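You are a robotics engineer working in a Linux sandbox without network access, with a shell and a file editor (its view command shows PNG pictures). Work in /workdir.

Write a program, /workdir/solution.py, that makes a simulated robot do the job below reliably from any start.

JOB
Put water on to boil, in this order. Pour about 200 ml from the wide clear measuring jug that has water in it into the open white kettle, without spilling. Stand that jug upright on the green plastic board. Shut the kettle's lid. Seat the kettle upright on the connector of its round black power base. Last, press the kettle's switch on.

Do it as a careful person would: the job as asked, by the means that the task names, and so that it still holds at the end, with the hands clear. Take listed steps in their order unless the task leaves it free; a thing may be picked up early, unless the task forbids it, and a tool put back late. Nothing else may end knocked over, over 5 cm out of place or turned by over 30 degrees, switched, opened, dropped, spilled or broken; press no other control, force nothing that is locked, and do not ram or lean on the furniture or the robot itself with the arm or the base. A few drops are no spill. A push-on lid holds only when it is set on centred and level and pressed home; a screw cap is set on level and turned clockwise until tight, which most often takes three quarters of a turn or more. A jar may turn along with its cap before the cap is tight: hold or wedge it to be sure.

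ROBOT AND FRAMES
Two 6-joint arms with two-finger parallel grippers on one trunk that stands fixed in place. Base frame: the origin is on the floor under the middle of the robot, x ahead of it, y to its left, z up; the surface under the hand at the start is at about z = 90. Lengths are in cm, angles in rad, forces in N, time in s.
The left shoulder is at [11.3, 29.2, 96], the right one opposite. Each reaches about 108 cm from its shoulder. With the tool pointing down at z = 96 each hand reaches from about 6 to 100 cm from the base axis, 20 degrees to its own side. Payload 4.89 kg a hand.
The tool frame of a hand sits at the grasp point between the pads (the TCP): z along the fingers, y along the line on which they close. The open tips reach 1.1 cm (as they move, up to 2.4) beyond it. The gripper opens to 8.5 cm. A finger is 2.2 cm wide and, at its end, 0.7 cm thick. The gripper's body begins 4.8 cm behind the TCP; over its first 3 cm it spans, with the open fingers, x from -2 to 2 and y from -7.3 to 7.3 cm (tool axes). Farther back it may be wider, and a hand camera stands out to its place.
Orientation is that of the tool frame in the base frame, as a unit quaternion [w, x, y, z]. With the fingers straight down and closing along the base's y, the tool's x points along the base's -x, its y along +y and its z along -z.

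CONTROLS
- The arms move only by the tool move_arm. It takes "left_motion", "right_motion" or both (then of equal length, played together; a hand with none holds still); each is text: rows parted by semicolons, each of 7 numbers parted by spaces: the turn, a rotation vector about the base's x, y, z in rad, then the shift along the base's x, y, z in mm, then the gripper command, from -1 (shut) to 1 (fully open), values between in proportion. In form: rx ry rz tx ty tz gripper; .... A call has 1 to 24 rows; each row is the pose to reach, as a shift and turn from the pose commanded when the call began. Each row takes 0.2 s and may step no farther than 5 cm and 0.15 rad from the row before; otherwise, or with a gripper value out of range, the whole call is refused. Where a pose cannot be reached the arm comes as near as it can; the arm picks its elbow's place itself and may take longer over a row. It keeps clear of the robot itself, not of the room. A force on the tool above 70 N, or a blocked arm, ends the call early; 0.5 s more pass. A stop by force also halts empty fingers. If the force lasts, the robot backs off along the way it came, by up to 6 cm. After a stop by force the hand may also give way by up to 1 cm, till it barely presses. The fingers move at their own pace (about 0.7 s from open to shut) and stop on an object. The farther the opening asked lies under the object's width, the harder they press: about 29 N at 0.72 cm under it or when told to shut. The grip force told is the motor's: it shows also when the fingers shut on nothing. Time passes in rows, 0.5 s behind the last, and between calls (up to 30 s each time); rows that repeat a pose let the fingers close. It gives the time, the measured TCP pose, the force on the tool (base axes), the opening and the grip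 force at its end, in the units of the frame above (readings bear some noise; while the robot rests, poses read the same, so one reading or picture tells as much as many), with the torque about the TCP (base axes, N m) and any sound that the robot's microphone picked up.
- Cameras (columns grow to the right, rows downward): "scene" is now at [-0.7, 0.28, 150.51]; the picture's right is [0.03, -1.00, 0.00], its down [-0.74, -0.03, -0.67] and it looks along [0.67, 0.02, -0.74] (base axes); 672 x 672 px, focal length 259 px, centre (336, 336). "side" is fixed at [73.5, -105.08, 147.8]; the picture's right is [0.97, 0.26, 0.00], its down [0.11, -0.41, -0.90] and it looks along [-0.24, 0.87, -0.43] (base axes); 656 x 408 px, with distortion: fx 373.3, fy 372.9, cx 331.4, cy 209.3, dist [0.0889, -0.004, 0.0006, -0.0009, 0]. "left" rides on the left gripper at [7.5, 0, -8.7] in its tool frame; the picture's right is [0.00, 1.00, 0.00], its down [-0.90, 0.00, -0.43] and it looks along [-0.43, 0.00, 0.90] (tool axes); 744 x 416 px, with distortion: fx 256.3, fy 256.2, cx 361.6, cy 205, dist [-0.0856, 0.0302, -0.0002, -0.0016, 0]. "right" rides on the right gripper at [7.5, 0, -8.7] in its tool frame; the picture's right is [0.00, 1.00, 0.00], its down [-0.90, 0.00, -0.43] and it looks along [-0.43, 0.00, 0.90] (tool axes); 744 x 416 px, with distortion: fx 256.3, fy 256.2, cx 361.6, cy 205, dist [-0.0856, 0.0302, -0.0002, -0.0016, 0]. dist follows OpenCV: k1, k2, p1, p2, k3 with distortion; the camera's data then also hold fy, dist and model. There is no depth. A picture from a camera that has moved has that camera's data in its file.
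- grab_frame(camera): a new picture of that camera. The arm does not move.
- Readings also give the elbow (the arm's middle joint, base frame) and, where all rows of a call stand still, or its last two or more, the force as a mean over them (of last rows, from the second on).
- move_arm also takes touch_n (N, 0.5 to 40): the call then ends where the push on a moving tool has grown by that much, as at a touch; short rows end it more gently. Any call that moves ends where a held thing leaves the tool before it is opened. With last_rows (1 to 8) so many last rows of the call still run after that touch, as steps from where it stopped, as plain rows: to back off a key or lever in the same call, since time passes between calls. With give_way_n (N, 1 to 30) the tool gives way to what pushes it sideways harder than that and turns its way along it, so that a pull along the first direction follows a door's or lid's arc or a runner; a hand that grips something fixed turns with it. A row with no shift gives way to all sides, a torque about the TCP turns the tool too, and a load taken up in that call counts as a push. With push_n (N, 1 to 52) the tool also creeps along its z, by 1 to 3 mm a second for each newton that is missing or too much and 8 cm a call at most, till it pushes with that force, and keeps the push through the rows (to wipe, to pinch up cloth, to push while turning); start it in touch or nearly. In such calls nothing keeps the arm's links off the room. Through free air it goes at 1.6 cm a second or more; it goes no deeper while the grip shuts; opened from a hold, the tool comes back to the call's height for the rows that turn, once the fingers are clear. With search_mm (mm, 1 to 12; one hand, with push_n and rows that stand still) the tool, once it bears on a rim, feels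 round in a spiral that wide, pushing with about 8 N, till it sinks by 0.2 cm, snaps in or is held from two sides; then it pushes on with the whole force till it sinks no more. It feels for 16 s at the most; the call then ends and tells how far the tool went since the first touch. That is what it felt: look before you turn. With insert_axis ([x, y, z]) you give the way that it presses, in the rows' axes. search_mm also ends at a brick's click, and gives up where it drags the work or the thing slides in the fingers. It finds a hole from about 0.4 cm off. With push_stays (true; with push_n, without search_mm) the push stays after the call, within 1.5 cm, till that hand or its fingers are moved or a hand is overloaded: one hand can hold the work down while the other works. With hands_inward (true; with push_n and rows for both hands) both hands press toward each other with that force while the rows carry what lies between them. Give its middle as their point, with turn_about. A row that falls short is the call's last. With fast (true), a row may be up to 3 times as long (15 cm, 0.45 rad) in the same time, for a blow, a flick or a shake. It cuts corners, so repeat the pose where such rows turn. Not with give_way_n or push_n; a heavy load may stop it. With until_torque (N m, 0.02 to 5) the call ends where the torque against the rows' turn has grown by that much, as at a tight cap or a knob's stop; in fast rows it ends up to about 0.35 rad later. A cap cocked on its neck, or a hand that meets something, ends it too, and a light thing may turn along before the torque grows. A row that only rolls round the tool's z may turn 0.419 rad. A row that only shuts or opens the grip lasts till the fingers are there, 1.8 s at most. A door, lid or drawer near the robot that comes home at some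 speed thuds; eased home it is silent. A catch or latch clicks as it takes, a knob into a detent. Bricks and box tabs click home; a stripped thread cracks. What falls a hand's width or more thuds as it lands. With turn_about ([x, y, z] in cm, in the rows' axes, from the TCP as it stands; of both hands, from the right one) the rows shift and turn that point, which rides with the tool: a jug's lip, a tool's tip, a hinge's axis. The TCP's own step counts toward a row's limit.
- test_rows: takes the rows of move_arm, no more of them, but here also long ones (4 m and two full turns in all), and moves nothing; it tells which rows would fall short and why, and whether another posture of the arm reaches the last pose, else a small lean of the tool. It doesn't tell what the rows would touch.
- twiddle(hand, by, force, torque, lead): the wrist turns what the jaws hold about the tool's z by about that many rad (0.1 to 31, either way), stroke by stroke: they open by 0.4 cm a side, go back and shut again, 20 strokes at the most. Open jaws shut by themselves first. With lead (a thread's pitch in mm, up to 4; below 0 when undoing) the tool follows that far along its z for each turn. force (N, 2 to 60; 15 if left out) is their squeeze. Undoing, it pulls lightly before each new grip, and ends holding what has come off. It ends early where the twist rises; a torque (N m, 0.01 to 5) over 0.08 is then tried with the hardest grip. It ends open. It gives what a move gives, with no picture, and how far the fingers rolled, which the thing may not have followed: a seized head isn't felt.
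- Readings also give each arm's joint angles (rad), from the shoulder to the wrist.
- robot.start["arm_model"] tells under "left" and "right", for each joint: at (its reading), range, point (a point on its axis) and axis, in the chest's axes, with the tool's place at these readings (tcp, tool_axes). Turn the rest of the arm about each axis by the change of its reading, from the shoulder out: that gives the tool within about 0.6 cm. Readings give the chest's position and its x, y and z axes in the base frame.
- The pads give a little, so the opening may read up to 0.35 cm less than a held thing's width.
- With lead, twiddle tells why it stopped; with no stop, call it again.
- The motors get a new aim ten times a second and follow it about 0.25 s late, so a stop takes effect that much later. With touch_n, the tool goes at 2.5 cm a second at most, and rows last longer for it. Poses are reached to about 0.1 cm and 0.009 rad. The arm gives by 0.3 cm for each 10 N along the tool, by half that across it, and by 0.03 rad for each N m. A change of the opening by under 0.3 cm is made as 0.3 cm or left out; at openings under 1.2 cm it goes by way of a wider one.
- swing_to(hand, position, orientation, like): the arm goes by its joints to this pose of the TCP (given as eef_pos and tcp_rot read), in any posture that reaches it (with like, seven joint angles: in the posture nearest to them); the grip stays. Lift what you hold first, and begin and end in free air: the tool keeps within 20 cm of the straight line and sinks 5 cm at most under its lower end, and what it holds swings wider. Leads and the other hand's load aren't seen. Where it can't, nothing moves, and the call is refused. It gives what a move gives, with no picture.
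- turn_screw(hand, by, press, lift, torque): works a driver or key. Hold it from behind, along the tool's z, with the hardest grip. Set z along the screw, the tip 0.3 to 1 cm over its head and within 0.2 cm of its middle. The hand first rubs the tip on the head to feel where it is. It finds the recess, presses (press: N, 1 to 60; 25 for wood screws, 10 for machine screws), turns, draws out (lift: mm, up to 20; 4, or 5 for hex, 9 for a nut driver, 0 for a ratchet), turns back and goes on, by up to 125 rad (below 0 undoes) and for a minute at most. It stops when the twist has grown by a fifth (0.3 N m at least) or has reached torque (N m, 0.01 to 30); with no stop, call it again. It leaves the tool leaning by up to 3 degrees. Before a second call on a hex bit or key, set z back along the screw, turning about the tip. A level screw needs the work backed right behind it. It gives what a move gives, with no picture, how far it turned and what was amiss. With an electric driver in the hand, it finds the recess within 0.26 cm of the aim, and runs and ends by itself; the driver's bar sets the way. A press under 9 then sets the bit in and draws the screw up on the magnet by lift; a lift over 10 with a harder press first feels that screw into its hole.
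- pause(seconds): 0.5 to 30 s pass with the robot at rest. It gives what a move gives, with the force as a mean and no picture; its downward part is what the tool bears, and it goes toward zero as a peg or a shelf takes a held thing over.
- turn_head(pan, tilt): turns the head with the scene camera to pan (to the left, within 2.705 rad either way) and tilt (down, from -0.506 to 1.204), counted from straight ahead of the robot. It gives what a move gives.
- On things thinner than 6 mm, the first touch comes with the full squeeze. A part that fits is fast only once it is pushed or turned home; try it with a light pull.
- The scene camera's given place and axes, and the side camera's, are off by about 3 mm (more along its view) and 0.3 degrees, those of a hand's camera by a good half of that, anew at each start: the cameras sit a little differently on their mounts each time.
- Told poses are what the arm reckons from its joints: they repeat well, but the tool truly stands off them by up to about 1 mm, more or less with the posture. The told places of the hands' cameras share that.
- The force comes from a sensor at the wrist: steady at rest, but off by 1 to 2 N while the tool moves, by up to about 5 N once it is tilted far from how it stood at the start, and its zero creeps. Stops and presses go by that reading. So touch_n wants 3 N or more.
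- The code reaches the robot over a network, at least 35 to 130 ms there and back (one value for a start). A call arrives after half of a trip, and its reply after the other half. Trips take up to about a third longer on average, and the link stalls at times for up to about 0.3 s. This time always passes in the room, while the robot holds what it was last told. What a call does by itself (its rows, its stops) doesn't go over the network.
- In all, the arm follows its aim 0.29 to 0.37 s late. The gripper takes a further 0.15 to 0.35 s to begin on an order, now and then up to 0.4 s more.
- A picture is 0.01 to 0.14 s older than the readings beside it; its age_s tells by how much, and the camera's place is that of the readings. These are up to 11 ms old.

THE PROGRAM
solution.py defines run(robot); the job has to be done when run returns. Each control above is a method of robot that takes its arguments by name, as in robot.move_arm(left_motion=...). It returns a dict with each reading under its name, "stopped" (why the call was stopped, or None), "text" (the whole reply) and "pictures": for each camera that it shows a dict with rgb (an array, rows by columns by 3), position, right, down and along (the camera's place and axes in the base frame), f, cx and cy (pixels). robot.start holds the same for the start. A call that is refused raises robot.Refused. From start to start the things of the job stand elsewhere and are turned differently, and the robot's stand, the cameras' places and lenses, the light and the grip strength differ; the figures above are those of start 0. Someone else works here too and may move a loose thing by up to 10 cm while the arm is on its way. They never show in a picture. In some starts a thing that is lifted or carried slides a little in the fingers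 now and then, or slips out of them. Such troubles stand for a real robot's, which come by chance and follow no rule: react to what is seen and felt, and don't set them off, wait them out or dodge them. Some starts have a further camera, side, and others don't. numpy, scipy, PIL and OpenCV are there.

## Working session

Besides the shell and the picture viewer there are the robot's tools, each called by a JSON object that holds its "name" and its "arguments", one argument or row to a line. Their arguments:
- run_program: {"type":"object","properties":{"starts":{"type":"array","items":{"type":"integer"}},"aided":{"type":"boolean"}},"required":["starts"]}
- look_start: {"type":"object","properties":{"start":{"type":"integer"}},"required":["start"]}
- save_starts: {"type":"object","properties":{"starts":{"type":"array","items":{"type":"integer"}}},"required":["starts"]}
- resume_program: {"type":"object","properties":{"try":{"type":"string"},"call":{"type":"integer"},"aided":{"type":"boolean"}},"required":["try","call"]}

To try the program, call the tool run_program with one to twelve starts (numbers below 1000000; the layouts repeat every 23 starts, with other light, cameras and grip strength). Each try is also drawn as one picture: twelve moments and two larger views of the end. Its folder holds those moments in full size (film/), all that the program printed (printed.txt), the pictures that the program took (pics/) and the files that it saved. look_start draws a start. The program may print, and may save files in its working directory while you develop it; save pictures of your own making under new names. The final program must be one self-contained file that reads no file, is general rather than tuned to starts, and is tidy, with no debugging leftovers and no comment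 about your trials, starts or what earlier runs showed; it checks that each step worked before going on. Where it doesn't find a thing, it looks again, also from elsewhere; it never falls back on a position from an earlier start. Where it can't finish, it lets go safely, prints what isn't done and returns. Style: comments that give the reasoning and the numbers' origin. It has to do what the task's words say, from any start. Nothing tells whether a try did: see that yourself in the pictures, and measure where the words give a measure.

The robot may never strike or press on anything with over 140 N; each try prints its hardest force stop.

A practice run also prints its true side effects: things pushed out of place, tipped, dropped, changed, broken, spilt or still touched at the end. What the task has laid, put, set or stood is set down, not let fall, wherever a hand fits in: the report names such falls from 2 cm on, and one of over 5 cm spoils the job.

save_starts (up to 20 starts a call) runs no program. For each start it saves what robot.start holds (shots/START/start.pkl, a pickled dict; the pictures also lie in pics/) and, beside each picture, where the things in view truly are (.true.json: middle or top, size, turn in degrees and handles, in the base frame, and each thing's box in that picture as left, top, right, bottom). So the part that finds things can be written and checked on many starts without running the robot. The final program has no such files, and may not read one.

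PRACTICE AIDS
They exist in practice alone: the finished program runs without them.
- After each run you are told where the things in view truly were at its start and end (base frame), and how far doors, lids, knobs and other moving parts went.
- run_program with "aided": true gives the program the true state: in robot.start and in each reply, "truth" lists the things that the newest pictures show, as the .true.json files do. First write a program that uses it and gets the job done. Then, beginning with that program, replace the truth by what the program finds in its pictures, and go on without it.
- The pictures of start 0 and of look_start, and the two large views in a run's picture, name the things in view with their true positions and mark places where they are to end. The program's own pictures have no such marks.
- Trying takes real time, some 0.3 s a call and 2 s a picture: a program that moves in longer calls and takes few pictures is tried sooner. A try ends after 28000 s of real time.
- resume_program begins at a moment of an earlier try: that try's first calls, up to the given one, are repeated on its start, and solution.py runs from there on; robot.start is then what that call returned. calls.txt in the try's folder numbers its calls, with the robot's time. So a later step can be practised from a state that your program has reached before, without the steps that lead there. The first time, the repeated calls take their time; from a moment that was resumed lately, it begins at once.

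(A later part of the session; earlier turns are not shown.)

```bash
cd /workdir; cat src/c_things.py src/d_vision.py
```

```text
# ---------------------------------------------------------------- the things
# Shapes were measured in close pictures taken from known camera poses. A thing's frame has its origin
# under its axis, x toward its handle and z up; so both vessels pour toward -x.
JUG_HEIGHT, JUG_RADIUS, JUG_FOOT, JUG_LIP = 14.45, 6.0, 5.03, np.array([-7.1, 0.0, 14.45])
KETTLE_HEIGHT, KETTLE_RADIUS, KETTLE_FOOT = 19.6, 6.0, 7.88
HINGE, LID_OPEN = np.array([6.05, 0.0, 19.8]), rad(82)
SWITCH_YAW = rad(-60)  # the switch is a lever at the foot, this far round from the handle
SWITCH = 11.3 * heading(SWITCH_YAW) + 2.6 * UP
BASE_RADIUS, BASE_HEIGHT, BASE_DISH, BASE_SEAT = 9.0, 2.25, 7.85, 1.6  # a dish with a sloping rim
BOARD_SIZE = np.array([38.0, 26.0, 1.1])

JUG_BALLS = np.vstack([np.c_[ring(r, z, 14), np.full(14, 0.5)] for r, z in ((4.6, 0.4), (4.9, 5), (5.2, 9.5), (5.6, 14))]
                      + [balls((-5.2, 0, 11.5), (-6.6, 0, 14.1), 0.5, 3), balls((9.5, 0, 4), (9.5, 0, 13), 1.2, 4)])
KETTLE_BALLS = np.vstack([np.c_[ring(r, z, 16), np.full(16, 0.6)] for r, z in ((7.1, 0.6), (6.7, 7), (6.1, 13), (5.4, 19.5))]
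                         + [balls((8.5, 0, 3.9), (11.8, 0, 5), 1.3, 3), balls((12.3, 0, 7), (12.1, 0, 17), 1.3, 4),
                            balls((-7.4, 0, 19), (0, 0, 22), 0.8, 2), [[*(SWITCH - 0.4 * UP), 1.3]]])


def jug_obstacles(jug):
    return [cone(jug, JUG_FOOT, JUG_RADIUS, JUG_HEIGHT), box((-7, -1.2, 2.8), (10.4, 1.2, 14), jug)]


def lid_pose(kettle, angle):
    """The frame in the middle of the lid's underside."""
    return kettle @ pose(HINGE, (0, angle, 0)) @ pose((-HINGE[0], 0, 0))


def kettle_obstacles(kettle, lid_angle):
    lid = lid_pose(kettle, lid_angle)
    return [cone(kettle, KETTLE_FOOT + 0.1, KETTLE_RADIUS, KETTLE_HEIGHT),
            cone(lid @ pose((0, 0, -0.7)), 6.1, 6.1, 1.7), cone(lid, 2, 2, 2.9),
            box((-8, -1.5, 17), (0, 1.5, 19.6), kettle), box((0, -1.2, 2.7), (13.6, 1.2, 19.2), kettle),
            box((0, -1.5, 0), (12.8, 1.5, 3), kettle @ upright((0, 0, 0), SWITCH_YAW))]


def kitchen_obstacles(corner):
    """The room, measured from the counter's back left corner, and the robot's own trunk."""
    blocks = [
        ((-77, -300, -90), (0, 0, 0)),  # counter
        ((-48, -300, 0), (-35.8, 0, 9.8)), ((-48, -300, 0), (-28, 0, 2.4)),  # the row of mugs and cutlery
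        ((-36, -300, 0), (-31, -83, 8)), ((-33, -300, 0), (-22, -90, 8)),  # crockery and food behind it
        ((-22, -300, 0), (0, -93, 30)),  # pitcher and bottles
        ((-28, -42, 0), (0, 0, 40)),  # paper towels and the like in the corner
        ((-28.5, -46, 4), (-17, -42, 12)), ((-18.3, -54.4, 21), (-15.7, -42, 37)),  # the blender's dial and handle
        ((-31.5, -60, 51.3), (0, 0, 200)),  # wall cupboard
        ((0, -300, -90), (50, 100, 200)),  # wall
        ((-60, -300, 0), (0, -150, 38))]  # sink, tap and drying rack
    return [box(low, high, pose(corner)) for low, high in blocks] + [
        cone(pose(corner + (-17, -42.2, 0)), 8.6, 7.4, 39),  # blender
        cone(pose(corner + (-29, -58.2, 0)), 3.2, 3.2, 5),  # timer
        box((-30, -55, 0), (22, 55, 81)), cone(pose((-9, 0, 0)), 3, 3, 150), box((-13, -9, 148), (4, 9, 165))]


# ---------------------------------------------------------------- pictures
class Picture:
    """A camera's picture. `screens` are the balls (centres, radii) that may hide things in it."""

    def __init__(self, data, screens):
        self.rgb = np.asarray(data["rgb"], np.float32)
        self.eye = np.array(data["position"], float)
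        self.axes = np.array([data["right"], data["down"], data["along"]], float)
        self.focal = np.array([data["f"], data.get("fy", data["f"])])
        self.centre = np.array([data["cx"], data["cy"]])
        self.distortion = data.get("dist", np.zeros(5))
        self.screens = screens
        self.fields = {}

    def project(self, points):
        p = (points - self.eye) @ self.axes.T
        x, y = np.clip(np.moveaxis(p[..., :2] / np.maximum(p[..., 2:], 1e-3), -1, 0), -9, 9)
        k1, k2, p1, p2, k3 = self.distortion
        r = x * x + y * y
        gain = 1 + r * (k1 + r * (k2 + r * k3)) + 2 * (p1 * y + p2 * x)
        return np.stack([x * gain + p2 * r, y * gain + p1 * r], -1) * self.focal + self.centre

    def shows(self, points):
        pixels = self.project(points)
        inside = ((pixels > 2) & (pixels < np.array(self.rgb.shape[1::-1]) - 3)).all(-1)
        return inside & in_sight(self.eye, points, *self.screens)

    def features(self, channel, blur):
        """For each pixel the gradient, scaled by the strongest one nearby so that it is near 1 on any
        clear edge, whatever the light; and how much it looks like black plastic, from -1 to 1."""
        if (channel, blur) not in self.fields:
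            image = cv2.GaussianBlur(channel(self.rgb), (0, 0), blur)
            slope = np.dstack([cv2.Sobel(image, cv2.CV_32F, *order) / 8 for order in ((1, 0), (0, 1))])
            steepness = np.linalg.norm(slope, axis=2)
            strongest = cv2.dilate(steepness, np.ones((2 * round(blur + 1) + 1,) * 2))
            # The added floor, about three times the grain's gradient, keeps even areas near zero.
            slope /= strongest[..., None] + np.float32(1.5 / blur)
            # The plastic stays below a grey of 75 and is even; the stone is as dark, but speckled.
            even = 1 - 13 * blur * cv2.GaussianBlur(steepness, (0, 0), 1) / (np.abs(image) + 1)
            plastic = np.minimum(np.clip((100 - image) / 25, -1, 1), np.clip(even, -0.5, 1))
            self.fields[channel, blur] = np.dstack([slope, plastic]).astype(np.float32)
        return self.fields[channel, blur]


def in_sight(eye, points, centres, radii):
    """Whether the lines from the eye to the points miss all balls; those at the eye itself are its mount."""
    apart = np.linalg.norm(centres - eye, axis=1)
    centres, radii, apart = (a[apart > radii + 2] for a in (centres, radii, apart))
    along = unit(points - eye) @ (centres - eye).T
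    hit = (along > 0) & (along < np.linalg.norm(points - eye, axis=-1)[:, None]) & (apart ** 2 - along ** 2 < radii ** 2)
    return ~hit.any(1)


def sample(image, pixels):
    return cv2.remap(image, pixels.astype(np.float32), None, cv2.INTER_LINEAR)


def brightness(rgb):
    return rgb.mean(-1)


def greenness(rgb):
    return rgb[..., 1] - (rgb[..., 0] + rgb[..., 2]) / 2


# ---------------------------------------------------------------- outlines
# A thing is found by laying its outline over the pictures. An outline has a row for each of its points:
# place (3), direction (3), polarity and weight. Seen from the camera the thing lies to the left of the
# direction; the polarity tells whether it is brighter there than to the right, darker, or either.
# Points marked PLASTIC lie within a black part instead: its edges hardly show on the dark stone.
BRIGHT, DARK, EITHER, PLASTIC = 1, -1, 0, 2
GLARE = 0.4  # pixels by which the bright side of an edge spreads over the dark one


def edge(points, polarity, weight=1.0):
    """A sharp edge through these points."""
    n = len(points)
    return np.c_[points, unit(np.gradient(points, axis=0)), np.full(n, polarity), np.full(n, weight)]


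def tube(axis, radii, eye, polarity, weight=1.0):
    """The two sides of a round body with these radii about the points of its axis, as the eye sees them."""
    radii = np.broadcast_to(radii, len(axis))[:, None]
    step = np.gradient(axis, axis=0)
    ahead = unit(step)
    taper = np.gradient(radii, axis=0) / np.linalg.norm(step, axis=1, keepdims=True)
    height = ((eye - axis) * ahead).sum(1, keepdims=True)
    out = eye - axis - height * ahead
    # The line of sight grazes the body this far round from the side that faces the eye.
    cosine = (radii + taper * height) / np.linalg.norm(out, axis=1, keepdims=True)
    sine = np.sqrt(np.maximum(1 - cosine ** 2, 0))
    sides = []
    for side in (1, -1):
        spoke = cosine * unit(out) + side * sine * np.cross(ahead, unit(out))
        sides.append(np.c_[axis + radii * spoke, side * unit(ahead + taper * spoke),
                           np.full(len(axis), polarity), weight * (sine > 0.1)])
    return np.vstack(sides)


def polyline(corners, step=0.8):
    corners = np.array(corners, float)
    marks = np.r_[0, np.cumsum(np.linalg.norm(np.diff(corners, axis=0), axis=1))]
    return np.transpose([np.interp(np.arange(step / 2, marks[-1], step), marks, axis) for axis in corners.T])


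def spouted_rim(radius, z, reach, width):
    """A rim that is drawn out toward -x into a spout, in the shape of a bell curve."""
    angle = np.linspace(-np.pi, np.pi, 60, endpoint=False)
    angle -= 0.35 * np.sin(angle)  # closer steps at the spout
    return (radius + reach * np.exp(-(angle / width) ** 2))[:, None] * heading(angle + np.pi) + z * UP


def unhidden(parts, eye, solids):
    """The parts of an outline, less what the thing's own solids hide."""
    rows = np.vstack(parts)
    rays = rows[:, :3] + unit(eye - rows[:, :3]) * np.arange(0.8, 22, 0.8)[:, None, None]
    seen = rows[:, 7] > 0
    for distance in solids:
        seen &= distance(rays).min(0) > 0
    return rows[seen]


def jug_outline(eye, round_only=False):
    axis = np.linspace((0, 0, 0.6), (0, 0, 11), 14)
    body = [tube(axis, np.interp(axis[:, 2], (0, JUG_HEIGHT), (JUG_FOOT, JUG_RADIUS - 0.05)), eye, BRIGHT, 0.7),
            edge(ring(JUG_FOOT, 0.1, 36), BRIGHT, 0.7)]
    if not round_only:
        # The handle is a strap, 2.3 cm wide and 1 cm thick, so its breadth depends on the view.
        bar = polyline([(6.3, 0, 13.5), (8.5, 0, 13.25), (9.55, 0, 12), (9.5, 0, 9), (9.35, 0, 3.5)], 0.6)
        facing = unit(np.cross(np.gradient(bar, axis=0), eye - bar))[:, 1]
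        body.append(tube(bar, np.sqrt(0.25 + 1.07 * facing ** 2), eye, BRIGHT))
    rim = spouted_rim(JUG_RADIUS, JUG_HEIGHT, 0 if round_only else 1.16, 0.3)
    return np.vstack([edge(rim, BRIGHT),
                      unhidden(body, eye, [cone(np.eye(4), JUG_FOOT - 0.3, JUG_RADIUS - 0.4, JUG_HEIGHT)])])


def kettle_outline(eye, round_only=False, lid_angle=0.0):
    """The white wall ends 1.9 cm over the counter, on a black foot; the mouth is dark, lid or no lid."""
    axis = np.linspace((0, 0, 2.2), (0, 0, 18), 20)
    parts = [tube(axis, np.interp(axis[:, 2], (2, KETTLE_HEIGHT), (KETTLE_FOOT, KETTLE_RADIUS)), eye, BRIGHT),
             edge(ring(KETTLE_FOOT - 0.06, 1.82, 56), BRIGHT),
             edge(spouted_rim(5.56, KETTLE_HEIGHT, 0 if round_only else 2.0, 0.28), DARK, 0.7)]
    if not round_only:
        bar = polyline([(6.8, 0, 17.95), (9.5, 0, 18), (11.3, 0, 17.4), (12.15, 0, 15.8), (12.5, 0, 7),
                        (11.95, 0, 5.3), (10.3, 0, 4.05), (8.2, 0, 4.05)])
        lid = lid_pose(np.eye(4), lid_angle)
        parts += [tube(bar, 1.1, eye, EITHER, 0.8), edge(bar[1:], PLASTIC, 0.4),
                  edge(placed(lid, ring(5.85, 0, 34, -2.4, 2.4)), EITHER, 0.6)]  # the lid is cut off at the spout
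        # From above, the white rim of the spout is what shows the kettle's turn best.
        parts.append(edge(spouted_rim(KETTLE_RADIUS, KETTLE_HEIGHT, 2.0, 0.3)[23:38], BRIGHT, 1.2))
        parts = [unhidden(parts, eye, [cone(lid, 5.5, 5.5, 0.6)])]
        parts += [edge(placed(lid, ring(radius, 0.3, 4 * radius)), PLASTIC, 0.3) for radius in (2, 3, 4)]
    return unhidden(parts, eye, [cone(pose((0, 0, 1.9)), KETTLE_FOOT - 0.4, KETTLE_RADIUS - 0.5, KETTLE_HEIGHT - 2.2)])


def base_outline(eye):
    """Black on dark stone: whether an edge is light or dark depends on what it mirrors."""
    foot = unhidden([edge(ring(BASE_RADIUS, 0.3, 48), EITHER, 0.5)], eye,
                    [cone(np.eye(4), BASE_RADIUS - 0.2, BASE_RADIUS - 0.2, BASE_HEIGHT)])
    return np.vstack([edge(ring(BASE_RADIUS, BASE_HEIGHT, 56), EITHER), edge(ring(BASE_DISH, BASE_SEAT, 56), EITHER),
                      foot])


def board_outline(eye):
    """Its frame lies in its top. The corners are rounded, and left out."""
    corners = np.array([(1, 1, 0), (-1, 1, 0), (-1, -1, 0), (1, -1, 0)]) * BOARD_SIZE / 2
    return np.vstack([edge(polyline([a, b], 1.0)[2:-2], BRIGHT) for a, b in zip(corners, np.roll(corners, -1, 0))])


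def kitchen_outline(eye):
    """The top of the stone upstand, the counter's left end, the gleam along its front, the cupboard's side."""
    lines = [((-1, -140, 7.7), (-1, -10, 7.7), DARK), ((-10, 0, 0), (-76, 0, 0), DARK),
             ((-75.5, 0, 0), (-75.5, -100, 0), BRIGHT), ((-76.5, 0, 0), (-76.5, -100, 0), DARK),
             ((-30.6, -59.2, 51.8), (0, -59.2, 51.8), BRIGHT),
             ((-30.6, -59.2, 52), (-30.6, -59.2, 80), DARK), ((0, -58.7, 52), (0, -58.7, 80), BRIGHT)]
    return np.vstack([edge(polyline([a, b], 1.5), polarity) for a, b, polarity in lines])


def matcher(outline, near, pictures, blur, channel=brightness, clutter=None):
    """A function that rates poses close to `near`, from about 0 (clutter) to 1 (every edge in its place).

    Given the rating to expect of `clutter`, it sums what the points rate above that instead. This serves
    to choose between poses that show different parts: a mean would favour one that hides the faint parts.
    """
    views = []
    for picture in pictures:
        eye = point(np.linalg.inv(near), picture.eye)
        rows = outline(eye)
        rows = rows[picture.shows(placed(near, rows[:, :3]))]
        if len(rows):
            start, end = (picture.project(placed(near, rows[:, :3] + s * rows[:, 3:6])) for s in (0, 0.05))
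            # An edge that is seen end-on is short in the picture, and counts for less.
            weights = rows[:, 7] * np.linalg.norm(np.cross(unit(rows[:, :3] - eye), rows[:, 3:6]), axis=1)
            views.append((picture, rows[:, :3], rows[:, 6], weights, unit(end - start + 1e-9)))
    # A few points may match by chance, so a small part of an outline cannot rate high.
    total = sum(view[3].sum() for view in views) + 10

    def rate(poses):
        sums = np.zeros(len(poses))
        for picture, points, polarity, weights, direction in views:
            left = direction[:, ::-1] * (1, -1)
            pixels = picture.project(placed(poses, points)) - GLARE * polarity[:, None] * left
            found = sample(picture.features(channel, blur), pixels)
            across, along = (found[..., :2] * left).sum(-1), (found[..., :2] * direction).sum(-1)
            sums += np.select([polarity == PLASTIC, polarity == EITHER], [found[..., 2], across ** 2 - along ** 2],
                              np.maximum(across * polarity, 0) ** 2 - along ** 2 / 2) @ weights
        return sums / total if clutter is None else sums - clutter * total
    return rate


def evidence(outline, at, pictures, channel=brightness, clutter=0.05):
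    return matcher(outline, at, pictures, 1.0, channel, clutter)(at[None])[0]


def refine(outline, guess, pictures, spread, channel=brightness, pivot=(0, 0, 0)):
    """The best pose near a guess, and its rating. `spread` tells how far it may be off: three shifts
    along its own axes and three turns about the pivot. Each round draws tries like the last one's best."""
    dice = np.random.default_rng(0)
    mean, scatter = np.zeros(6), np.eye(6)

    def poses(tries):
        moves = np.tile(np.eye(4), (len(tries), 1, 1))
        moves[:, :3, :3] = Rotation.from_rotvec((tries * spread)[:, 3:]).as_matrix()
        moves[:, :3, 3] = (tries * spread)[:, :3] + pivot
        return guess @ moves @ pose(-np.array(pivot))

    for blur in (2.0, 2.0, 2.0, 1.0, 1.0, 1.0, 1.0):
        rate = matcher(outline, poses(mean[None])[0], pictures, blur, channel)
        tries = dice.multivariate_normal(mean, scatter, 70 * np.count_nonzero(spread))
        # The small penalty keeps the guess in those directions that the pictures do not show.
        best = tries[np.argsort(0.002 * (tries ** 2).sum(1) - rate(poses(tries)))[:len(tries) // 12]]
        mean, scatter = best.mean(0), 1.3 * np.cov(best.T) + 0.05 * scatter
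    return poses(mean[None])[0], rate(poses(mean[None]))[0]


def rating(hit):
    return hit[1]


def scan(outline, low, high, z, yaws, pictures, channel=brightness, keep=3):
    """The most promising upright poses in a rectangle, each from a tile of its own."""
    offsets = np.array([pose((x, y, 0)) for x in np.arange(-4, 4, 0.5) for y in np.arange(-4, 4, 0.5)])
    found = []
    for x, y, yaw in itertools.product(*(np.arange(a + 4, b + 4, 8) for a, b in zip(low, high)), yaws):
        near = upright((x, y, z), yaw)
        ratings = matcher(outline, near, pictures, 2.0, channel)(offsets @ near)
        found.append((offsets[ratings.argmax()] @ near, ratings.max()))
    return [at for at, _ in sorted(found, key=rating)[-keep:]]


def find_vessel(outline, low, high, z, pictures):
    """Search a rectangle for a vessel: first for its round body, then for the turn of handle and spout."""
    body = partial(outline, round_only=True)
    hits = [refine(body, at, pictures, (0.5, 0.5, 0, 0, 0, 0)) for at in scan(body, low, high, z, [0], pictures)]
    middle = max(hits, key=rating)[0][:3, 3]
    nearby = np.array([pose((x, y, 0), (0, 0, yaw)) for x in (-0.2, 0, 0.2) for y in (-0.2, 0, 0.2)
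                       for yaw in rad(np.arange(-6, 6, 1.5))])
    hits = []
    for near in (upright(middle, yaw) for yaw in rad(np.arange(0, 360, 12))):
        sums = matcher(outline, near, pictures, 1.0, clutter=0.05)(near @ nearby)
        hits.append((near @ nearby[sums.argmax()], sums.max()))
    hits = [refine(outline, at, pictures, (0.25, 0.25, 0, 0, 0, 0.04)) for at, _ in sorted(hits, key=rating)[-3:]]
    return max(hits, key=lambda hit: evidence(outline, hit[0], pictures))


def find_round(outline, low, high, z, pictures):
    """Search a rectangle for a thing whose turn is known or does not matter."""
    return max((refine(outline, at, pictures, (0.6, 0.6, 0, 0, 0, 0))
                for at in scan(outline, low, high, z, [0], pictures)), key=rating)


def find_base(outline, low, high, z, pictures):
    """The power base may lie on its own cord, and so a little askew."""
    return refine(outline, find_round(outline, low, high, z, pictures)[0], pictures, (0.4, 0.4, 0.25, 0.04, 0.04, 0))


def find_board(outline, low, high, z, pictures):
    """The board is near the greenest patch of its size; its edges do the rest."""
    x, y = np.meshgrid(*map(np.arange, np.subtract(low, 15), np.add(high, 15)))
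    grid = np.dstack([x, y, np.full_like(x, z)])
    green = np.max([sample(greenness(picture.rgb), picture.project(grid)) for picture in pictures], 0)
    middle = grid.reshape(-1, 3)[cv2.GaussianBlur(green, (0, 0), 9).argmax(), :2]
    hits = scan(outline, middle - 8, middle + 8, z, rad(np.arange(0, 180, 5)), pictures, greenness)
    return max((refine(outline, at, pictures, (0.7, 0.7, 0, 0, 0, 0.04), greenness) for at in hits), key=rating)


def find_held(outline, expected, pad, picture):
    """The pose of a held vessel. It can slide between the pads and pivot there, in its handle's plane."""
    spread = np.array([0.3, 0.15, 0.3, 0.015, 0.04, 0.015])
    nearby = np.array([pivoted(pad, angle, (x, 0, z)) for angle in rad(np.arange(-4, 5, 2))
                       for x in np.arange(-2, 2.1, 0.4) for z in np.arange(-2.8, 1, 0.4)])
    hits = []
    for near in (expected @ pivoted(pad, angle) for angle in rad(np.arange(-40, 41, 10))):
        sums = matcher(outline, near, [picture], 2.0, clutter=0.05)(near @ nearby)
        hits.append((near @ nearby[sums.argmax()], sums.max()))
    still, slid = (refine(outline, at, [picture], spread, pivot=pad) for at in (expected, max(hits, key=rating)[0]))
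    return slid if evidence(outline, slid[0], [picture]) > evidence(outline, still[0], [picture]) + 2 else still
```

```bash
cd /workdir; cat src/e_plans.py src/f_water.py
```

```text
# ---------------------------------------------------------------- plans
APPROACH = 9.0  # the fingers come in straight from this far
OPENING = 4.5  # leaves a good centimetre on each side of a handle
LIFT = 3.0
STEEPEST = rad(84)  # at this tilt the jug is all but empty
SAFE = 0.7  # the least clearance: what the arm's model and a sighting may be off together


def handle_grip(wall, z, pitch, roll):
    """The top bar of a handle between the pads, the finger tips against the wall below it.

    The tips then bear the weight's turning moment, which the pads' friction alone would not hold.
    Nearly shut, they reach 2.3 cm beyond the TCP, and their corners lie 1.1 cm to its side.
    """
    return tool_pose((wall + 2.3 * np.cos(pitch) + 1.1 * np.sin(pitch), 0, z), np.pi, pitch, roll)


@dataclass(eq=False)
class Thing:
    name: str
    outline: callable
    find: callable
    channel: callable
    top: float  # the height at which the cameras aim


@dataclass(eq=False)
class Vessel(Thing):
    balls: np.ndarray
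    bar: float  # the handle's width as the gripper reads it
    lean: float  # its tilt while it is carried
    grips: list  # the best first


# Tipped by 30 degrees the jug hangs right under the hand, and the hand points nearly straight down, so it
# can turn the jug anywhere. Only from some 700 ml on would that spill.
JUG = Vessel("the jug", jug_outline, find_vessel, brightness, 12, JUG_BALLS, 2.15, rad(30),
             [handle_grip(5.65, 12.6, rad(pitch), 0) for pitch in (55, 65, 45, 75)])
# The steeper the fingers, the better they hold the kettle's 12 N; the flatter, the farther the arm reaches.
# The camera goes under the hand, where it shows the kettle's foot and stays clear of the cupboard.
KETTLE = Vessel("the kettle", kettle_outline, find_vessel, brightness, 15, KETTLE_BALLS, 2.3, 0.0,
                [handle_grip(5.85, 16.15, rad(pitch), np.pi) for pitch in (73, 76, 70, 80, 67, 63, 59)])
BOARD = Thing("the board", board_outline, find_board, greenness, 0)
BASE = Thing("the power base", base_outline, find_base, brightness, 2)


def room_for(hand, path, opening, obstacles, touched=()):
    """The arm's clearance along a path of the tool; far below zero if it cannot follow the path."""
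    q = inverse(hand, path)
    return -99 if q is None else arm_clearance(hand, q, opening, obstacles, touched)


def room_to_take(hand, at, grip, obstacles):
    """Clearance for coming in and lifting; the same holds for setting down and drawing back."""
    tool = at @ grip
    return room_for(hand, line(backed(tool, APPROACH), tool, shifted(tool, LIFT * UP)), OPENING, obstacles)


def room_to_carry(hand, vessel, path, grip, obstacles):
    room = room_for(hand, path @ grip, vessel.bar, obstacles)
    return room if room < -9 else min(room, clearance(obstacles, placed(path, vessel.balls[:, :3]), vessel.balls[:, 3]))


def tracks(a, b, height, bypass):
    """Corner points of ways from a to b at a height: straight, round the point `bypass`, or by the front."""
    def raised(*points):
        return np.array([a, *((x, y, height) for x, y, _ in points), b])

    yield raised(a, b)
    if bypass is not None:
        first, last = (np.arctan2(*(p - bypass)[1::-1]) for p in (a, b))
        short = wrap(last - first)
        for sweep, radius in itertools.product((short, short - 2 * np.pi * np.sign(short)), (18, 24)):
            yield raised(*(bypass + radius * heading(first + sweep * np.linspace(0.2, 0.9, 6))))
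    elif abs(a[0] - b[0]) > 15:
        # The gap at the wall is entered and left by the front, on a slope, to stay under the cupboard.
        for short, side in itertools.product((5, 12), (0, 8)):
            lane = np.array([(min(28, abs(a[0] - b[0])), side, 0), (short, side / 2, 0)])
            yield raised(a, *(b - lane)) if b[0] > a[0] else raised(*(a - lane[::-1]), b)


def routes(start, goal, lean, bypass):
    """Paths of a held vessel between two poses, turning either way: (cost, path), the cheapest first."""
    # Tipping about the middle of the foot lowers its edge, 5 cm out; the vessel rises by as much.
    a, b = (T[:3, 3] + 5 * max(np.sin(lean) - np.sin(tilt_of(T)), 0) * UP for T in (start, goal))
    options = [(0, np.array([a, b]))]
    # The mugs are up to 9.8 cm high. The lower way leaves little room for a slide, so it costs more.
    for dearer, height in ((0, 14.5), (20, 11.5)):
        options += [(dearer, track) for track in tracks(a, b, COUNTER + height + 5 * np.sin(lean), bypass)]
    turn = wrap(yaw_of(goal) - yaw_of(start))
    found = [(0, line(start, goal))] if within(start, goal, 12, 35) else []
    for (dearer, track), sweep in itertools.product(options, (turn, turn - 2 * np.pi * np.sign(turn))):
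        marks = np.r_[0, np.cumsum(np.linalg.norm(np.diff(track, axis=0), axis=1) + 1e-6)]
        share = np.linspace(0, 1, int(max(marks[-1] / 2.5, abs(sweep) / 0.1)) + 2)
        at = np.transpose([np.interp(share * marks[-1], marks, axis) for axis in track.T])
        # What slips beyond the counter's front edge, near x = 35, would fall to the floor.
        cost = dearer + marks[-1] + 10 * abs(sweep) + 4 * max(0, 39 - track[:, 0].min())
        found.append((cost, leaning(at, yaw_of(start) + share * sweep, lean)))
    return sorted(found, key=lambda route: route[0])


def tightness(room):
    """What little clearance costs, in centimetres of detour."""
    return 10 * max(0, 2.5 - room) + 100 * max(0, 1.3 - room)


def best_route(hand, vessel, start, goal, grip, obstacles, bypass=None):
    """The cheapest route with room enough: (cost, path), or None."""
    best = None
    # After a slide the start itself may be tight; then the route must only not be tighter.
    needed = np.clip(room_to_carry(hand, vessel, start[None], grip, obstacles) - 0.2, -3, SAFE)
    for cost, path in routes(start, goal, vessel.lean, bypass):
        if best and cost > best[0] - 15:
            break
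        if inverse(hand, path @ grip) is not None:
            path = np.concatenate([line(start, path[0])[:-1], path, line(path[-1], goal)[1:]])
            room = room_to_carry(hand, vessel, path, grip, obstacles)
            if room >= needed and (not best or cost + tightness(room) < best[0]):
                best = cost + tightness(room), path
    return best


def pour_path(kettle, yaw, tilts, wet):
    """Jug poses for these tilts. From the tilt `wet` on, the lip stays over the kettle's mouth.

    The stream leaves the lip forward by about 1.5 cm, so the lip stands that far short of the middle.
    Below `wet` the jug draws back, as its body would else swing down into the kettle.
    """
    dry = np.maximum(0, 1 - tilts / wet)[:, None]
    # The jug's underside falls away from the lip, and has to pass over the kettle's spout.
    height = 2.2 + np.maximum(0, 5.0 / np.tan(np.maximum(tilts, wet)) - 0.8)[:, None]
    lip = kettle[:3, 3] + (1.5 + 14 * dry) * heading(yaw) + (KETTLE_HEIGHT + height + 2 * dry) * UP
    return leaning(lip, yaw, tilts) @ pose(-JUG_LIP)


def cheapest(options):
    return min(options, key=lambda option: option[0], default=None)


def plan_pour(hand, start, grip, kettle, wet, obstacles):
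    """The cheapest way to bring the held jug to the kettle and pour: (cost, yaw, route), or None."""
    found = []
    # The open lid stands at the handle's side, so the jug comes from the side of the spout.
    for yaw in yaw_of(kettle) + np.pi + rad(np.arange(-44, 45, 11)):
        pour = pour_path(kettle, yaw, np.linspace(JUG.lean, STEEPEST, 15), wet)
        room = room_to_carry(hand, JUG, pour, grip, obstacles)
        route = room >= SAFE and best_route(hand, JUG, start, pour[0], grip, obstacles, kettle[:3, 3])
        if route:
            found.append((route[0] + tightness(room) + 100, yaw, route[1]))  # pouring counts as a metre's way
    return cheapest(found)


def plan_set_down(hand, vessel, start, grip, goals, obstacles, bypass=None, usable=None):
    """The cheapest route to just over one of the goals (cost, pose): (cost, goal, route), or None."""
    best = None
    bounds = [cost + np.linalg.norm((goal - start)[:2, 3]) + 10 * abs(wrap(yaw_of(goal) - yaw_of(start)))
              for cost, goal in goals]
    for k in np.argsort(bounds):
        cost, goal = goals[k]
        if best and bounds[k] > best[0] - 30:
            break
        room = room_to_take(hand, goal, grip, obstacles)
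        route = room >= SAFE and best_route(hand, vessel, start, shifted(goal, LIFT * UP), grip, obstacles, bypass)
        if route:
            cost += route[0] + tightness(room)
            if (not best or cost < best[0]) and (not usable or usable(goal)):
                best = cost, goal, route[1]
    return best


def board_spots(board):
    """Places for the jug: the board's middle, or along it, yet short of the grip hole at one end."""
    return [(5 * abs(along), upright(point(board, (along, 0, 0)), yaw))
            for along in (0, -4, 4, -8, 8) for yaw in rad(np.arange(0, 360, 15))]


def base_spots(base):
    """The kettle on its base, with both its handle and its switch turned toward the robot."""
    return [upright(point(base, BASE_SEAT * UP), rad(yaw)) for yaw in (200, 190, 210, 180, 220, 170, 230)]


def counter_spots(corner, near):
    """Places in the counter's free front strip, for setting a vessel down on the way."""
    return [(abs(aside), upright((corner[0] - 64, near[1, 3] + aside, COUNTER), yaw))
            for aside in (0, -7, 7, -14, 14, -28, 28, 42) for yaw in rad(np.arange(0, 360, 30))
            if near[1, 3] + aside < corner[1] - 15]


def fingertip_paths(tips, facing, pitches):
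    """Tool paths that lead the lowest corner of the shut fingers along these points; the plainest first."""
    paths = []
    for turn, pitch, roll in itertools.product((0, 20, -30, 40, 60, -60, 80), pitches, (180, 0, 90, -90, 135, -135)):
        tool = tool_pose((0, 0, 0), facing + rad(turn), rad(pitch), rad(roll))
        # Together the tips measure 2.2 by 1.4 cm, and end 2.4 cm beyond the TCP.
        corner = point(tool, (*np.clip(-4 * tool[2, :2], -1, 1) * (1.0, 0.6), 2.4))
        paths.append(line(*(shifted(tool, tip - corner) for tip in tips)))
    return paths


def lid_paths(kettle):
    """From behind the open lid, along the arc of a point between its knob and its edge, till it falls."""
    tips = [point(kettle @ pose(HINGE, (0, angle, 0)), (-9.1, 0, 0)) for angle in rad([114, 90, 75, 60])]
    return fingertip_paths([tips[0] + 5 * UP, *tips], yaw_of(kettle) + np.pi, (80, 60))


def lid_pressing_paths(kettle):
    """Down on the shut lid, beside its knob."""
    tip = point(kettle, (-2.6, 2.6, KETTLE_HEIGHT))
    return fingertip_paths([tip + 6 * UP, tip], yaw_of(kettle) + np.pi, (85, 70))


def switch_paths(kettle):
    """Down on the switch and through its travel. The fingers slant in, since the kettle is right behind it."""
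    tip, yaw = point(kettle, SWITCH), yaw_of(kettle) + SWITCH_YAW
    return fingertip_paths([tip + 4 * UP + heading(yaw), tip + 1.5 * UP, tip - 2.2 * UP], yaw + np.pi, (70, 60, 80, 50))


def views(hand, target, distance, elevations):
    """Joint angles from which the hand's camera looks at a point, with the camera's places."""
    for elevation, azimuth, roll in itertools.product(rad(elevations), rad(np.arange(0, 360, 30)), (0, np.pi)):
        eye = target + distance * (np.cos(elevation) * heading(azimuth) + np.sin(elevation) * UP)
        q = inverse(hand, camera_pose(eye, target, azimuth + roll))
        if q is not None:
            yield q[0], eye


# ---------------------------------------------------------------- the water
# The wrist's force sensor drifts by as much as 200 ml weigh, so the water is measured by sight. The inside
# of the jug is a cone on a flat floor; the water fills it up to a level plane.
JUG_FLOOR, JUG_BORE, JUG_TAPER = 0.5, 4.85, 0.062  # the floor's height, the radius at z = 0 and its growth
JUG_CREST = np.array([-6.35, 0.0, JUG_HEIGHT])  # the flow ends when the water is level with this point


def volume_below(up, level):
    """The millilitres in the jug below the plane `up` . p = level, summed over thin slices."""
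    z, thickness = np.linspace(JUG_FLOOR, JUG_HEIGHT, 200, endpoint=False, retstep=True)
    z += thickness / 2
    radius = JUG_BORE + JUG_TAPER * z
    chord = np.clip((up[2] * z - level) / (np.hypot(up[0], up[1]) * radius + 1e-9), -1, 1)
    return (radius ** 2 * (np.arccos(chord) - chord * np.sqrt(1 - chord ** 2))).sum() * thickness


def retained(tilt):
    """What stays in the jug at a tilt: all that lies below the crest of its spout."""
    up = leaning((0, 0, 0), 0, tilt)[2, :3]
    return volume_below(up, up @ JUG_CREST)


def tilt_for(volume):
    tilts = rad(np.arange(90, 0, -1))
    return np.interp(volume, [retained(tilt) for tilt in tilts], tilts)


def shore_outline(eye, up, level):
    """Where the water meets the wall, as far as it is seen through the jug's mouth."""
    spoke = ring(1, 0, 90)
    slope = spoke @ up
    z = (level - JUG_BORE * slope) / (up[2] + JUG_TAPER * slope)
    rows = edge((JUG_BORE + JUG_TAPER * z)[:, None] * spoke + z[:, None] * UP, EITHER)
    crossing = rows[:, :3] + (eye - rows[:, :3]) * ((JUG_HEIGHT - z) / (eye[2] - z))[:, None]
    return rows[(z > JUG_FLOOR + 0.8) & (np.hypot(crossing[:, 0], crossing[:, 1]) < JUG_RADIUS - 0.6)]


def shore_ratings(jug, picture, volumes):
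    """How well the picture of the tipped jug shows a shore line for each of these volumes."""
    up = jug[2, :3]
    levels = np.linspace(-5, 12, 100)
    levels = np.interp(volumes, [volume_below(up, level) for level in levels], levels)
    return np.array([matcher(partial(shore_outline, up=up, level=level), jug, [picture], 1.0)(jug[None])[0]
                     for level in levels])
```

```bash
cd /workdir; cat src/g_job.py
```

```text
# ---------------------------------------------------------------- the robot in the kitchen
# Clutter rates up to about 0.12 on the mean, and sums to 11 above that at most; a thing in view to 20 or more.
CLUTTER, SURE = 0.12, 12
# Where a hand waits, as joint angles: high, and out of the way of the other arm and the head's camera.
PARKED = {"left": np.array([-0.55, -0.45, 1.35, 0.9, np.pi / 2, 0]),
          "right": np.array([-1.0, 0.0, 1.15, 1.15, np.pi / 2, 0])}


def stayed(was, now):
    """Whether two sightings agree as well as those of different cameras do."""
    return within(was, now, 1.5, 12)


class Worker:
    """Knows where things are, finds them anew, and takes, carries and sets down the vessels."""

    def __init__(self, robot):
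        self.link = Link(robot)
        self.left, self.right = Arm(self.link, "left"), Arm(self.link, "right")
        self.corner = None
        self.at = {}  # the things' poses, as last seen
        self.lid_angle = LID_OPEN
        self.holder = self.held = self.grip = None  # the arm, its vessel and the tool's pose in that

    # ------------------------------------------------------------ moving
    def other(self, arm):
        return self.right if arm is self.left else self.left

    def free_arms(self, near):
        arms = (self.left, self.right) if near[1] > -12 else (self.right, self.left)
        return [arm for arm in arms if arm is not self.holder]

    def obstacles(self, but=None):
        found = kitchen_obstacles(self.corner)
        for vessel, shape, height in ((JUG, jug_obstacles, 15),
                                      (KETTLE, partial(kettle_obstacles, lid_angle=self.lid_angle), 32)):
            if vessel not in self.at:  # then it may stand anywhere along the front
                found.append(box((-77, -150, 0), (-48, 0, height), pose(self.corner)))
            elif vessel is not but:
                found += shape(self.at[vessel])
        return found

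    def obstacles_now(self, arm):
        return self.obstacles() + [cluster(*self.other(arm).body())]

    def obstacles_at_work(self, arm, vessel):
        """What is in the way of an arm that handles a vessel; the other arm will be parked by then."""
        hand = self.other(arm).hand
        centres, radii = arm_balls(hand, PARKED[hand][None], 8.5)
        return self.obstacles(vessel) + [cluster(centres[0], radii)]

    def travel(self, arm, goal):
        """Move an empty hand to these joint angles, round everything known."""
        way = plan_way(arm.hand, arm.joints, goal, arm.opening, self.obstacles_now(arm))
        if way is None or not arm.follow(forward(arm.hand, way)[0]):
            raise Upset(f"the {arm.hand} arm has no free way")

    def park(self, arm):
        if np.abs(arm.joints - PARKED[arm.hand]).max() > 0.05:
            self.travel(arm, PARKED[arm.hand])

    def reach(self, arm, tool):
        goal = inverse(arm.hand, tool)
        if goal is None:
            raise Upset(f"the {arm.hand} arm cannot reach there")
        self.park(self.other(arm))
        self.travel(arm, goal[0])

    # ------------------------------------------------------------ seeing
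    def picture(self, camera, reply):
        screens = [self.left.body(), self.right.body()]
        if self.held and camera != self.holder.hand:
            axis = np.linspace(5 * UP, self.held.top * UP, 3)
            screens.append((placed(self.at[self.held], axis), np.full(3, 7.0)))
        return Picture(reply["pictures"][camera], [np.concatenate(part) for part in zip(*screens)])

    def look(self, camera):
        return self.picture(camera, self.link.call("grab_frame", camera=camera))

    def look_from(self, arm, target, distance, elevations, unlike=()):
        """A picture of a point from the nearest free place away from the earlier ones; none if there is none."""
        obstacles = self.obstacles_now(arm)
        options = sorted(views(arm.hand, target, distance, elevations),
                         key=lambda view: effort(view[0] - arm.joints))
        for q, eye in options:
            sight = np.linspace(eye, target + ring(5, 0, 6), 12)[:7]
            if (all(np.linalg.norm(eye - picture.eye) > distance / 2 for picture in unlike)
                    and clearance(obstacles, sight, 0) > 0
                    and arm_clearance(arm.hand, q[None], 8.5, obstacles) > 3):
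                self.travel(arm, q)
                if arm.opening < OPENING:  # shut fingers stand in the middle of the picture
                    arm.grip(OPENING)
                return [self.look(arm.hand)]
        return []

    def outline(self, thing):
        return partial(kettle_outline, lid_angle=self.lid_angle) if thing is KETTLE else thing.outline

    def region(self, thing):
        """Two corners of where to search: the gap at the wall for the power base, else the counter's front."""
        return self.corner[:2] - (((26, 100), (6, 45)) if thing is BASE else ((76, 140), (48, 10)))

    def at_the_back(self, thing):
        return self.at[thing][0, 3] > self.corner[0] - 33

    def spot(self, thing, pictures, anywhere=False):
        """A standing thing's pose if the pictures leave no doubt of it, else None."""
        outline = self.outline(thing)
        support = partial(evidence, outline, pictures=pictures, channel=thing.channel)
        if anywhere:
            at = thing.find(outline, *self.region(thing), COUNTER + BOARD_SIZE[2] * (thing is BOARD), pictures)[0]
        else:
            # Someone may have moved it by 10 cm. The base, and the kettle on it, may also stand askew.
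            was, askew = self.at[thing], self.at_the_back(thing)
            at = thing.find(outline, was[:2, 3] - 12, was[:2, 3] + 12, was[2, 3], pictures)[0]
            spread = (0.4, 0.4, 0.3 * askew, 0.04 * askew, 0.04 * askew, 0.04 * (thing is not BASE))
            still = refine(outline, was, pictures, spread, thing.channel)[0]
            at = at if support(at) > support(still) + 3 else still
        return at if support(at, clutter=CLUTTER) > SURE else None

    def locate(self, thing, pictures):
        """Find a standing thing. While in doubt, look from elsewhere: at its last place, then all over."""
        low, high = self.region(thing)
        aims = [(point(self.at[thing], thing.top * UP), False)] * 2 if thing in self.at else []
        aims += [(np.r_[low + (0.5, share) * (high - low), COUNTER + thing.top], True) for share in (0.5, 0.25, 0.75)]
        looks = ((aim, anywhere, arm) for aim, anywhere in aims for arm in self.free_arms(aim))
        found = self.spot(thing, pictures, thing not in self.at) if pictures else None
        while found is None:
            aim, anywhere, arm = next(looks, (None,) * 3)
            if arm is None:
                raise Unfinished(f"{thing.name} cannot be found standing")
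            more = self.look_from(arm, aim, 38, (80, 65, 50), pictures)
            if more:
                pictures = pictures + more
                # The head's camera is too far from the base to tell it from the stone.
                found = self.spot(thing, more if thing is BASE else more + [self.look("scene")], anywhere)
        self.at[thing] = found

    def look_closely(self, thing):
        """Find a thing anew from close above. The head's picture helps to tell which way it is turned."""
        aim = point(self.at[thing], thing.top * UP)
        close = []
        for (distance, elevations), arm in itertools.product(((32, (75, 60)), (40, (60, 45))), self.free_arms(aim)):
            close = close or self.look_from(arm, aim, distance, elevations)
        self.locate(thing, close + [self.look("scene")])
        if close and not self.at_the_back(thing):
            # The hand's camera alone gives the place best, and in the terms of its own arm.
            polished, rated = refine(self.outline(thing), self.at[thing], close, (0.4, 0.4, 0, 0, 0, 0), thing.channel)
            if rated > 0.2:
                self.at[thing] = polished

    def watch(self, thing, pictures, must_see=False):
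        """Make sure that the thing which the held vessel is bound for is still there."""
        was, seen = self.at[thing], self.spot(thing, pictures)
        if must_see if seen is None else not stayed(was, seen):
            self.look_closely(thing)
            self.park(self.other(self.holder))
            if not stayed(was, self.at[thing]):
                raise Upset(f"{thing.name} has been moved")

    def holds(self):
        return self.held is not None and abs(self.holder.read("gripper_width") - self.held.bar) < 0.7

    def check_hold(self):
        """Make sure of the held vessel, and measure how it now sits in the fingers. Gives the picture."""
        arm, vessel = self.holder, self.held
        picture = self.look(arm.hand)
        if not self.holds():
            raise Upset(f"{vessel.name} has slipped out of the fingers")
        at, rated = find_held(self.outline(vessel), arm.pose @ np.linalg.inv(self.grip), self.grip[:3, 3], picture)
        if rated > 0.2:
            grip = np.linalg.inv(at) @ arm.pose
            # A small change is the measure's own scatter, which the mean of old and new lessens.
            self.grip = blend(self.grip, grip, 0.5) if within(self.grip, grip, 0.25, 1.5) else grip
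        self.at[vessel] = arm.pose @ np.linalg.inv(self.grip)
        return picture

    # ------------------------------------------------------------ handling
    def take(self, vessel, arm, grip):
        arm.grip(OPENING)
        was = self.at[vessel]
        self.reach(arm, backed(was @ grip, APPROACH))
        self.locate(vessel, [self.look(arm.hand)])
        if not stayed(was, self.at[vessel]):
            raise Upset(f"{vessel.name} has been moved")
        tool = self.at[vessel] @ grip
        self.reach(arm, backed(tool, APPROACH))
        arm.go(tool, step=0.5, touch_n=6)
        seen, rated = refine(self.outline(vessel), self.at[vessel], [self.look(arm.hand)], (0.2, 0.2, 0, 0, 0, 0.02))
        if rated < CLUTTER or gap(arm.pose, seen @ grip)[0] > 0.8 or abs(arm.grip(0) - vessel.bar) > 0.4:
            self.let_go(arm)
            raise Upset(f"the fingers have missed the handle of {vessel.name}")
        self.holder, self.held, self.grip = arm, vessel, np.linalg.inv(seen) @ arm.pose
        self.lead(line(seen, shifted(seen, LIFT * UP)), step=0.7)
        self.check_hold()

    def lead(self, path, step=2.0, turn=0.08):
        """Lead the held vessel along a path; gently, so that the water stays calm and the grip holds."""
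        arm, vessel = self.holder, self.held
        arrived = arm.follow(np.concatenate([arm.pose[None], path[1:] @ self.grip]), step, turn)
        self.at[vessel] = arm.pose @ np.linalg.inv(self.grip)
        if not self.holds():
            raise Upset(f"{vessel.name} has slipped out of the fingers")
        if not arrived:
            raise Upset(f"the arm has stopped short with {vessel.name}")

    def carry(self, route, bound_for=None):
        """Follow a route in stretches of about 20 cm, with a look at the grip and the goal after each."""
        planned = self.grip
        for first, last in itertools.pairwise(np.linspace(0, len(route) - 1, len(route) // 9 + 2).astype(int)):
            self.lead(route[first:last + 1])
            picture = self.check_hold()
            if not within(planned, self.grip, 0.5, 4):
                raise Upset(f"{self.held.name} has slid in the fingers")
            if bound_for:
                self.watch(bound_for, [self.look("scene"), picture], must_see=last == len(route) - 1)

    def let_go(self, arm):
        arm.grip(OPENING)
        self.holder = self.held = self.grip = None
        arm.go(backed(arm.pose, APPROACH), step=1.5)

    def set_down(self, goal, route, onto=None):
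        self.carry(route, onto)
        self.lower(goal)

    def lower(self, goal):
        """Lower the held vessel until it bears, let go, and see that it stands."""
        vessel, arm = self.held, self.holder
        self.lead(line(self.at[vessel], shifted(goal, 2 * UP), shifted(goal, 1.2 * UP)), step=0.7)
        hanging = arm.read("contact_force")[2]
        # The kettle's first touch may be on the rim or the cord; with most of its weight on it, it settles.
        arm.go(shifted(goal, -1.0 * UP) @ self.grip, step=0.12, touch_n=9 if vessel is KETTLE else 5)
        self.at[vessel] = arm.pose @ np.linalg.inv(self.grip)
        if self.holds() and not self.link.reply["stopped"] and arm.read("contact_force")[2] < hanging + 2.5:
            raise Upset(f"nothing bears {vessel.name}")
        self.let_go(arm)
        self.at[vessel] = goal
        self.locate(vessel, [self.look(arm.hand)])

    def on_board(self, at, margin):
        """Whether a pose is over the board, at least this far from its edges."""
        return (np.abs(point(np.linalg.inv(self.at[BOARD]), at[:3, 3])[:2]) < BOARD_SIZE[:2] / 2 - margin).all()

    def recover(self):
        """Draw the hand back from a vessel that has slipped out; it is to be searched for below."""
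        if self.held and not self.holds():
            vessel, lost = self.held, self.at[self.held]
            rise = BASE_SEAT if self.at_the_back(vessel) else BOARD_SIZE[2] * self.on_board(lost, 0)
            self.at[vessel] = upright((*lost[:2, 3], COUNTER + rise), yaw_of(lost))
            self.let_go(self.holder)

    # ------------------------------------------------------------ planning
    # A plan is a function of the arm, the held vessel's pose and the grip: (cost, goal, route), or None.
    def plan_to(self, vessel, goals, usable=None):
        def plan(arm, start, grip):
            bypass = self.at[KETTLE][:3, 3] if vessel is JUG else None
            obstacles = self.obstacles_at_work(arm, vessel)
            return plan_set_down(arm.hand, vessel, start, grip, goals, obstacles, bypass, usable)
        return plan

    def plan_aside(self, vessel, usable=None):
        spots = [spot for spot in counter_spots(self.corner, self.at[vessel]) if not self.on_board(spot[1], -9)]
        return self.plan_to(vessel, spots, usable)

    def choose_grip(self, vessel, at, plan, choices, then=None):
        """The first of the choices (arm, grip) that can take a standing vessel and go on by the plan; or None.

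        One is preferred that still works if the grip turns out a little steeper, and also for the next plan.
        """
        fallback, lifted = None, shifted(at, LIFT * UP)
        for choice in choices:
            arm, grip = choice
            way = (room_to_take(arm.hand, at, grip, self.obstacles_at_work(arm, vessel)) >= SAFE
                   and plan(arm, lifted, grip))
            if (way and plan(arm, lifted, pivoted(grip[:3, 3], -rad(2), (0, 0, 0.3)) @ grip)
                    and (not then or then(arm, way[2][-1], grip))):
                return choice
            fallback = fallback or way and choice
        return fallback

    def fetch(self, vessel, plan, then=None):
        """Get a vessel into a hand so that the plan works, and give its goal and route.

        If need be the vessel is first stood on the counter, where a hand can take it in a better way.
        """
        untried = list(itertools.product((self.left, self.right), vessel.grips))
        # Just to turn a vessel round, a grip with the camera on its other side will do too.
        any_grip = untried + [(arm, grip @ pose(turn=(0, 0, np.pi))) for arm, grip in untried]
        usable = partial(self.choose_grip, vessel, plan=plan, choices=untried)
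        for _ in range(4):
            if not self.held:
                self.look_closely(vessel)
                at = self.at[vessel]
                choice = usable(at, then=then)
                untried[:] = [other for other in untried if other is not choice]
                choice = choice or self.choose_grip(vessel, at, self.plan_aside(vessel, usable), any_grip)
                if not choice:
                    break
                self.take(vessel, *choice)
            holding = self.holder, self.at[vessel], self.grip
            way = plan(*holding)
            if way and any(within(self.grip, grip, 1.3, 7) for grip in vessel.grips):
                return way[1:]
            # A grip that has slid far is renewed, unless the goal is nearer than a place to do that.
            aside = self.plan_aside(vessel, usable)(*holding)
            if way and (not aside or way[0] < aside[0] + 30):
                return way[1:]
            if not aside:
                break
            self.set_down(*aside[1:])
        raise Unfinished(f"the arms have no way for {vessel.name}")

    def plan_poke(self, paths, kettle, lid_angles):
        """The best of these paths, on which only shut fingers meet the kettle: (cost, arm, path), or None."""
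        touched = [part for angle in lid_angles for part in kettle_obstacles(kettle, angle)]
        options = []
        for arm in (self.left, self.right):
            obstacles = self.obstacles_at_work(arm, KETTLE)
            for rank, path in enumerate(paths):
                room = room_for(arm.hand, path, 0, obstacles, touched)
                if room >= 0:
                    far = effort(inverse(arm.hand, path[0])[0] - arm.joints)
                    options.append((tightness(room) + 0.15 * rank + 3 * far, arm, path))
        return cheapest(options)

    def begin_poke(self, paths, lid_angles):
        """Bring shut fingers to the start of one of these paths at the kettle; gives the arm and the path."""
        was = self.at[KETTLE]
        way = self.plan_poke(paths, was, lid_angles)
        if not way:
            raise Unfinished("the fingers cannot get there")
        _, arm, path = way
        arm.grip(0)
        self.reach(arm, path[0])
        seen = self.spot(KETTLE, [self.look(arm.hand)])
        if seen is not None and not stayed(was, seen):
            self.at[KETTLE] = seen
            raise Upset("the kettle has been moved")
        return arm, path
```

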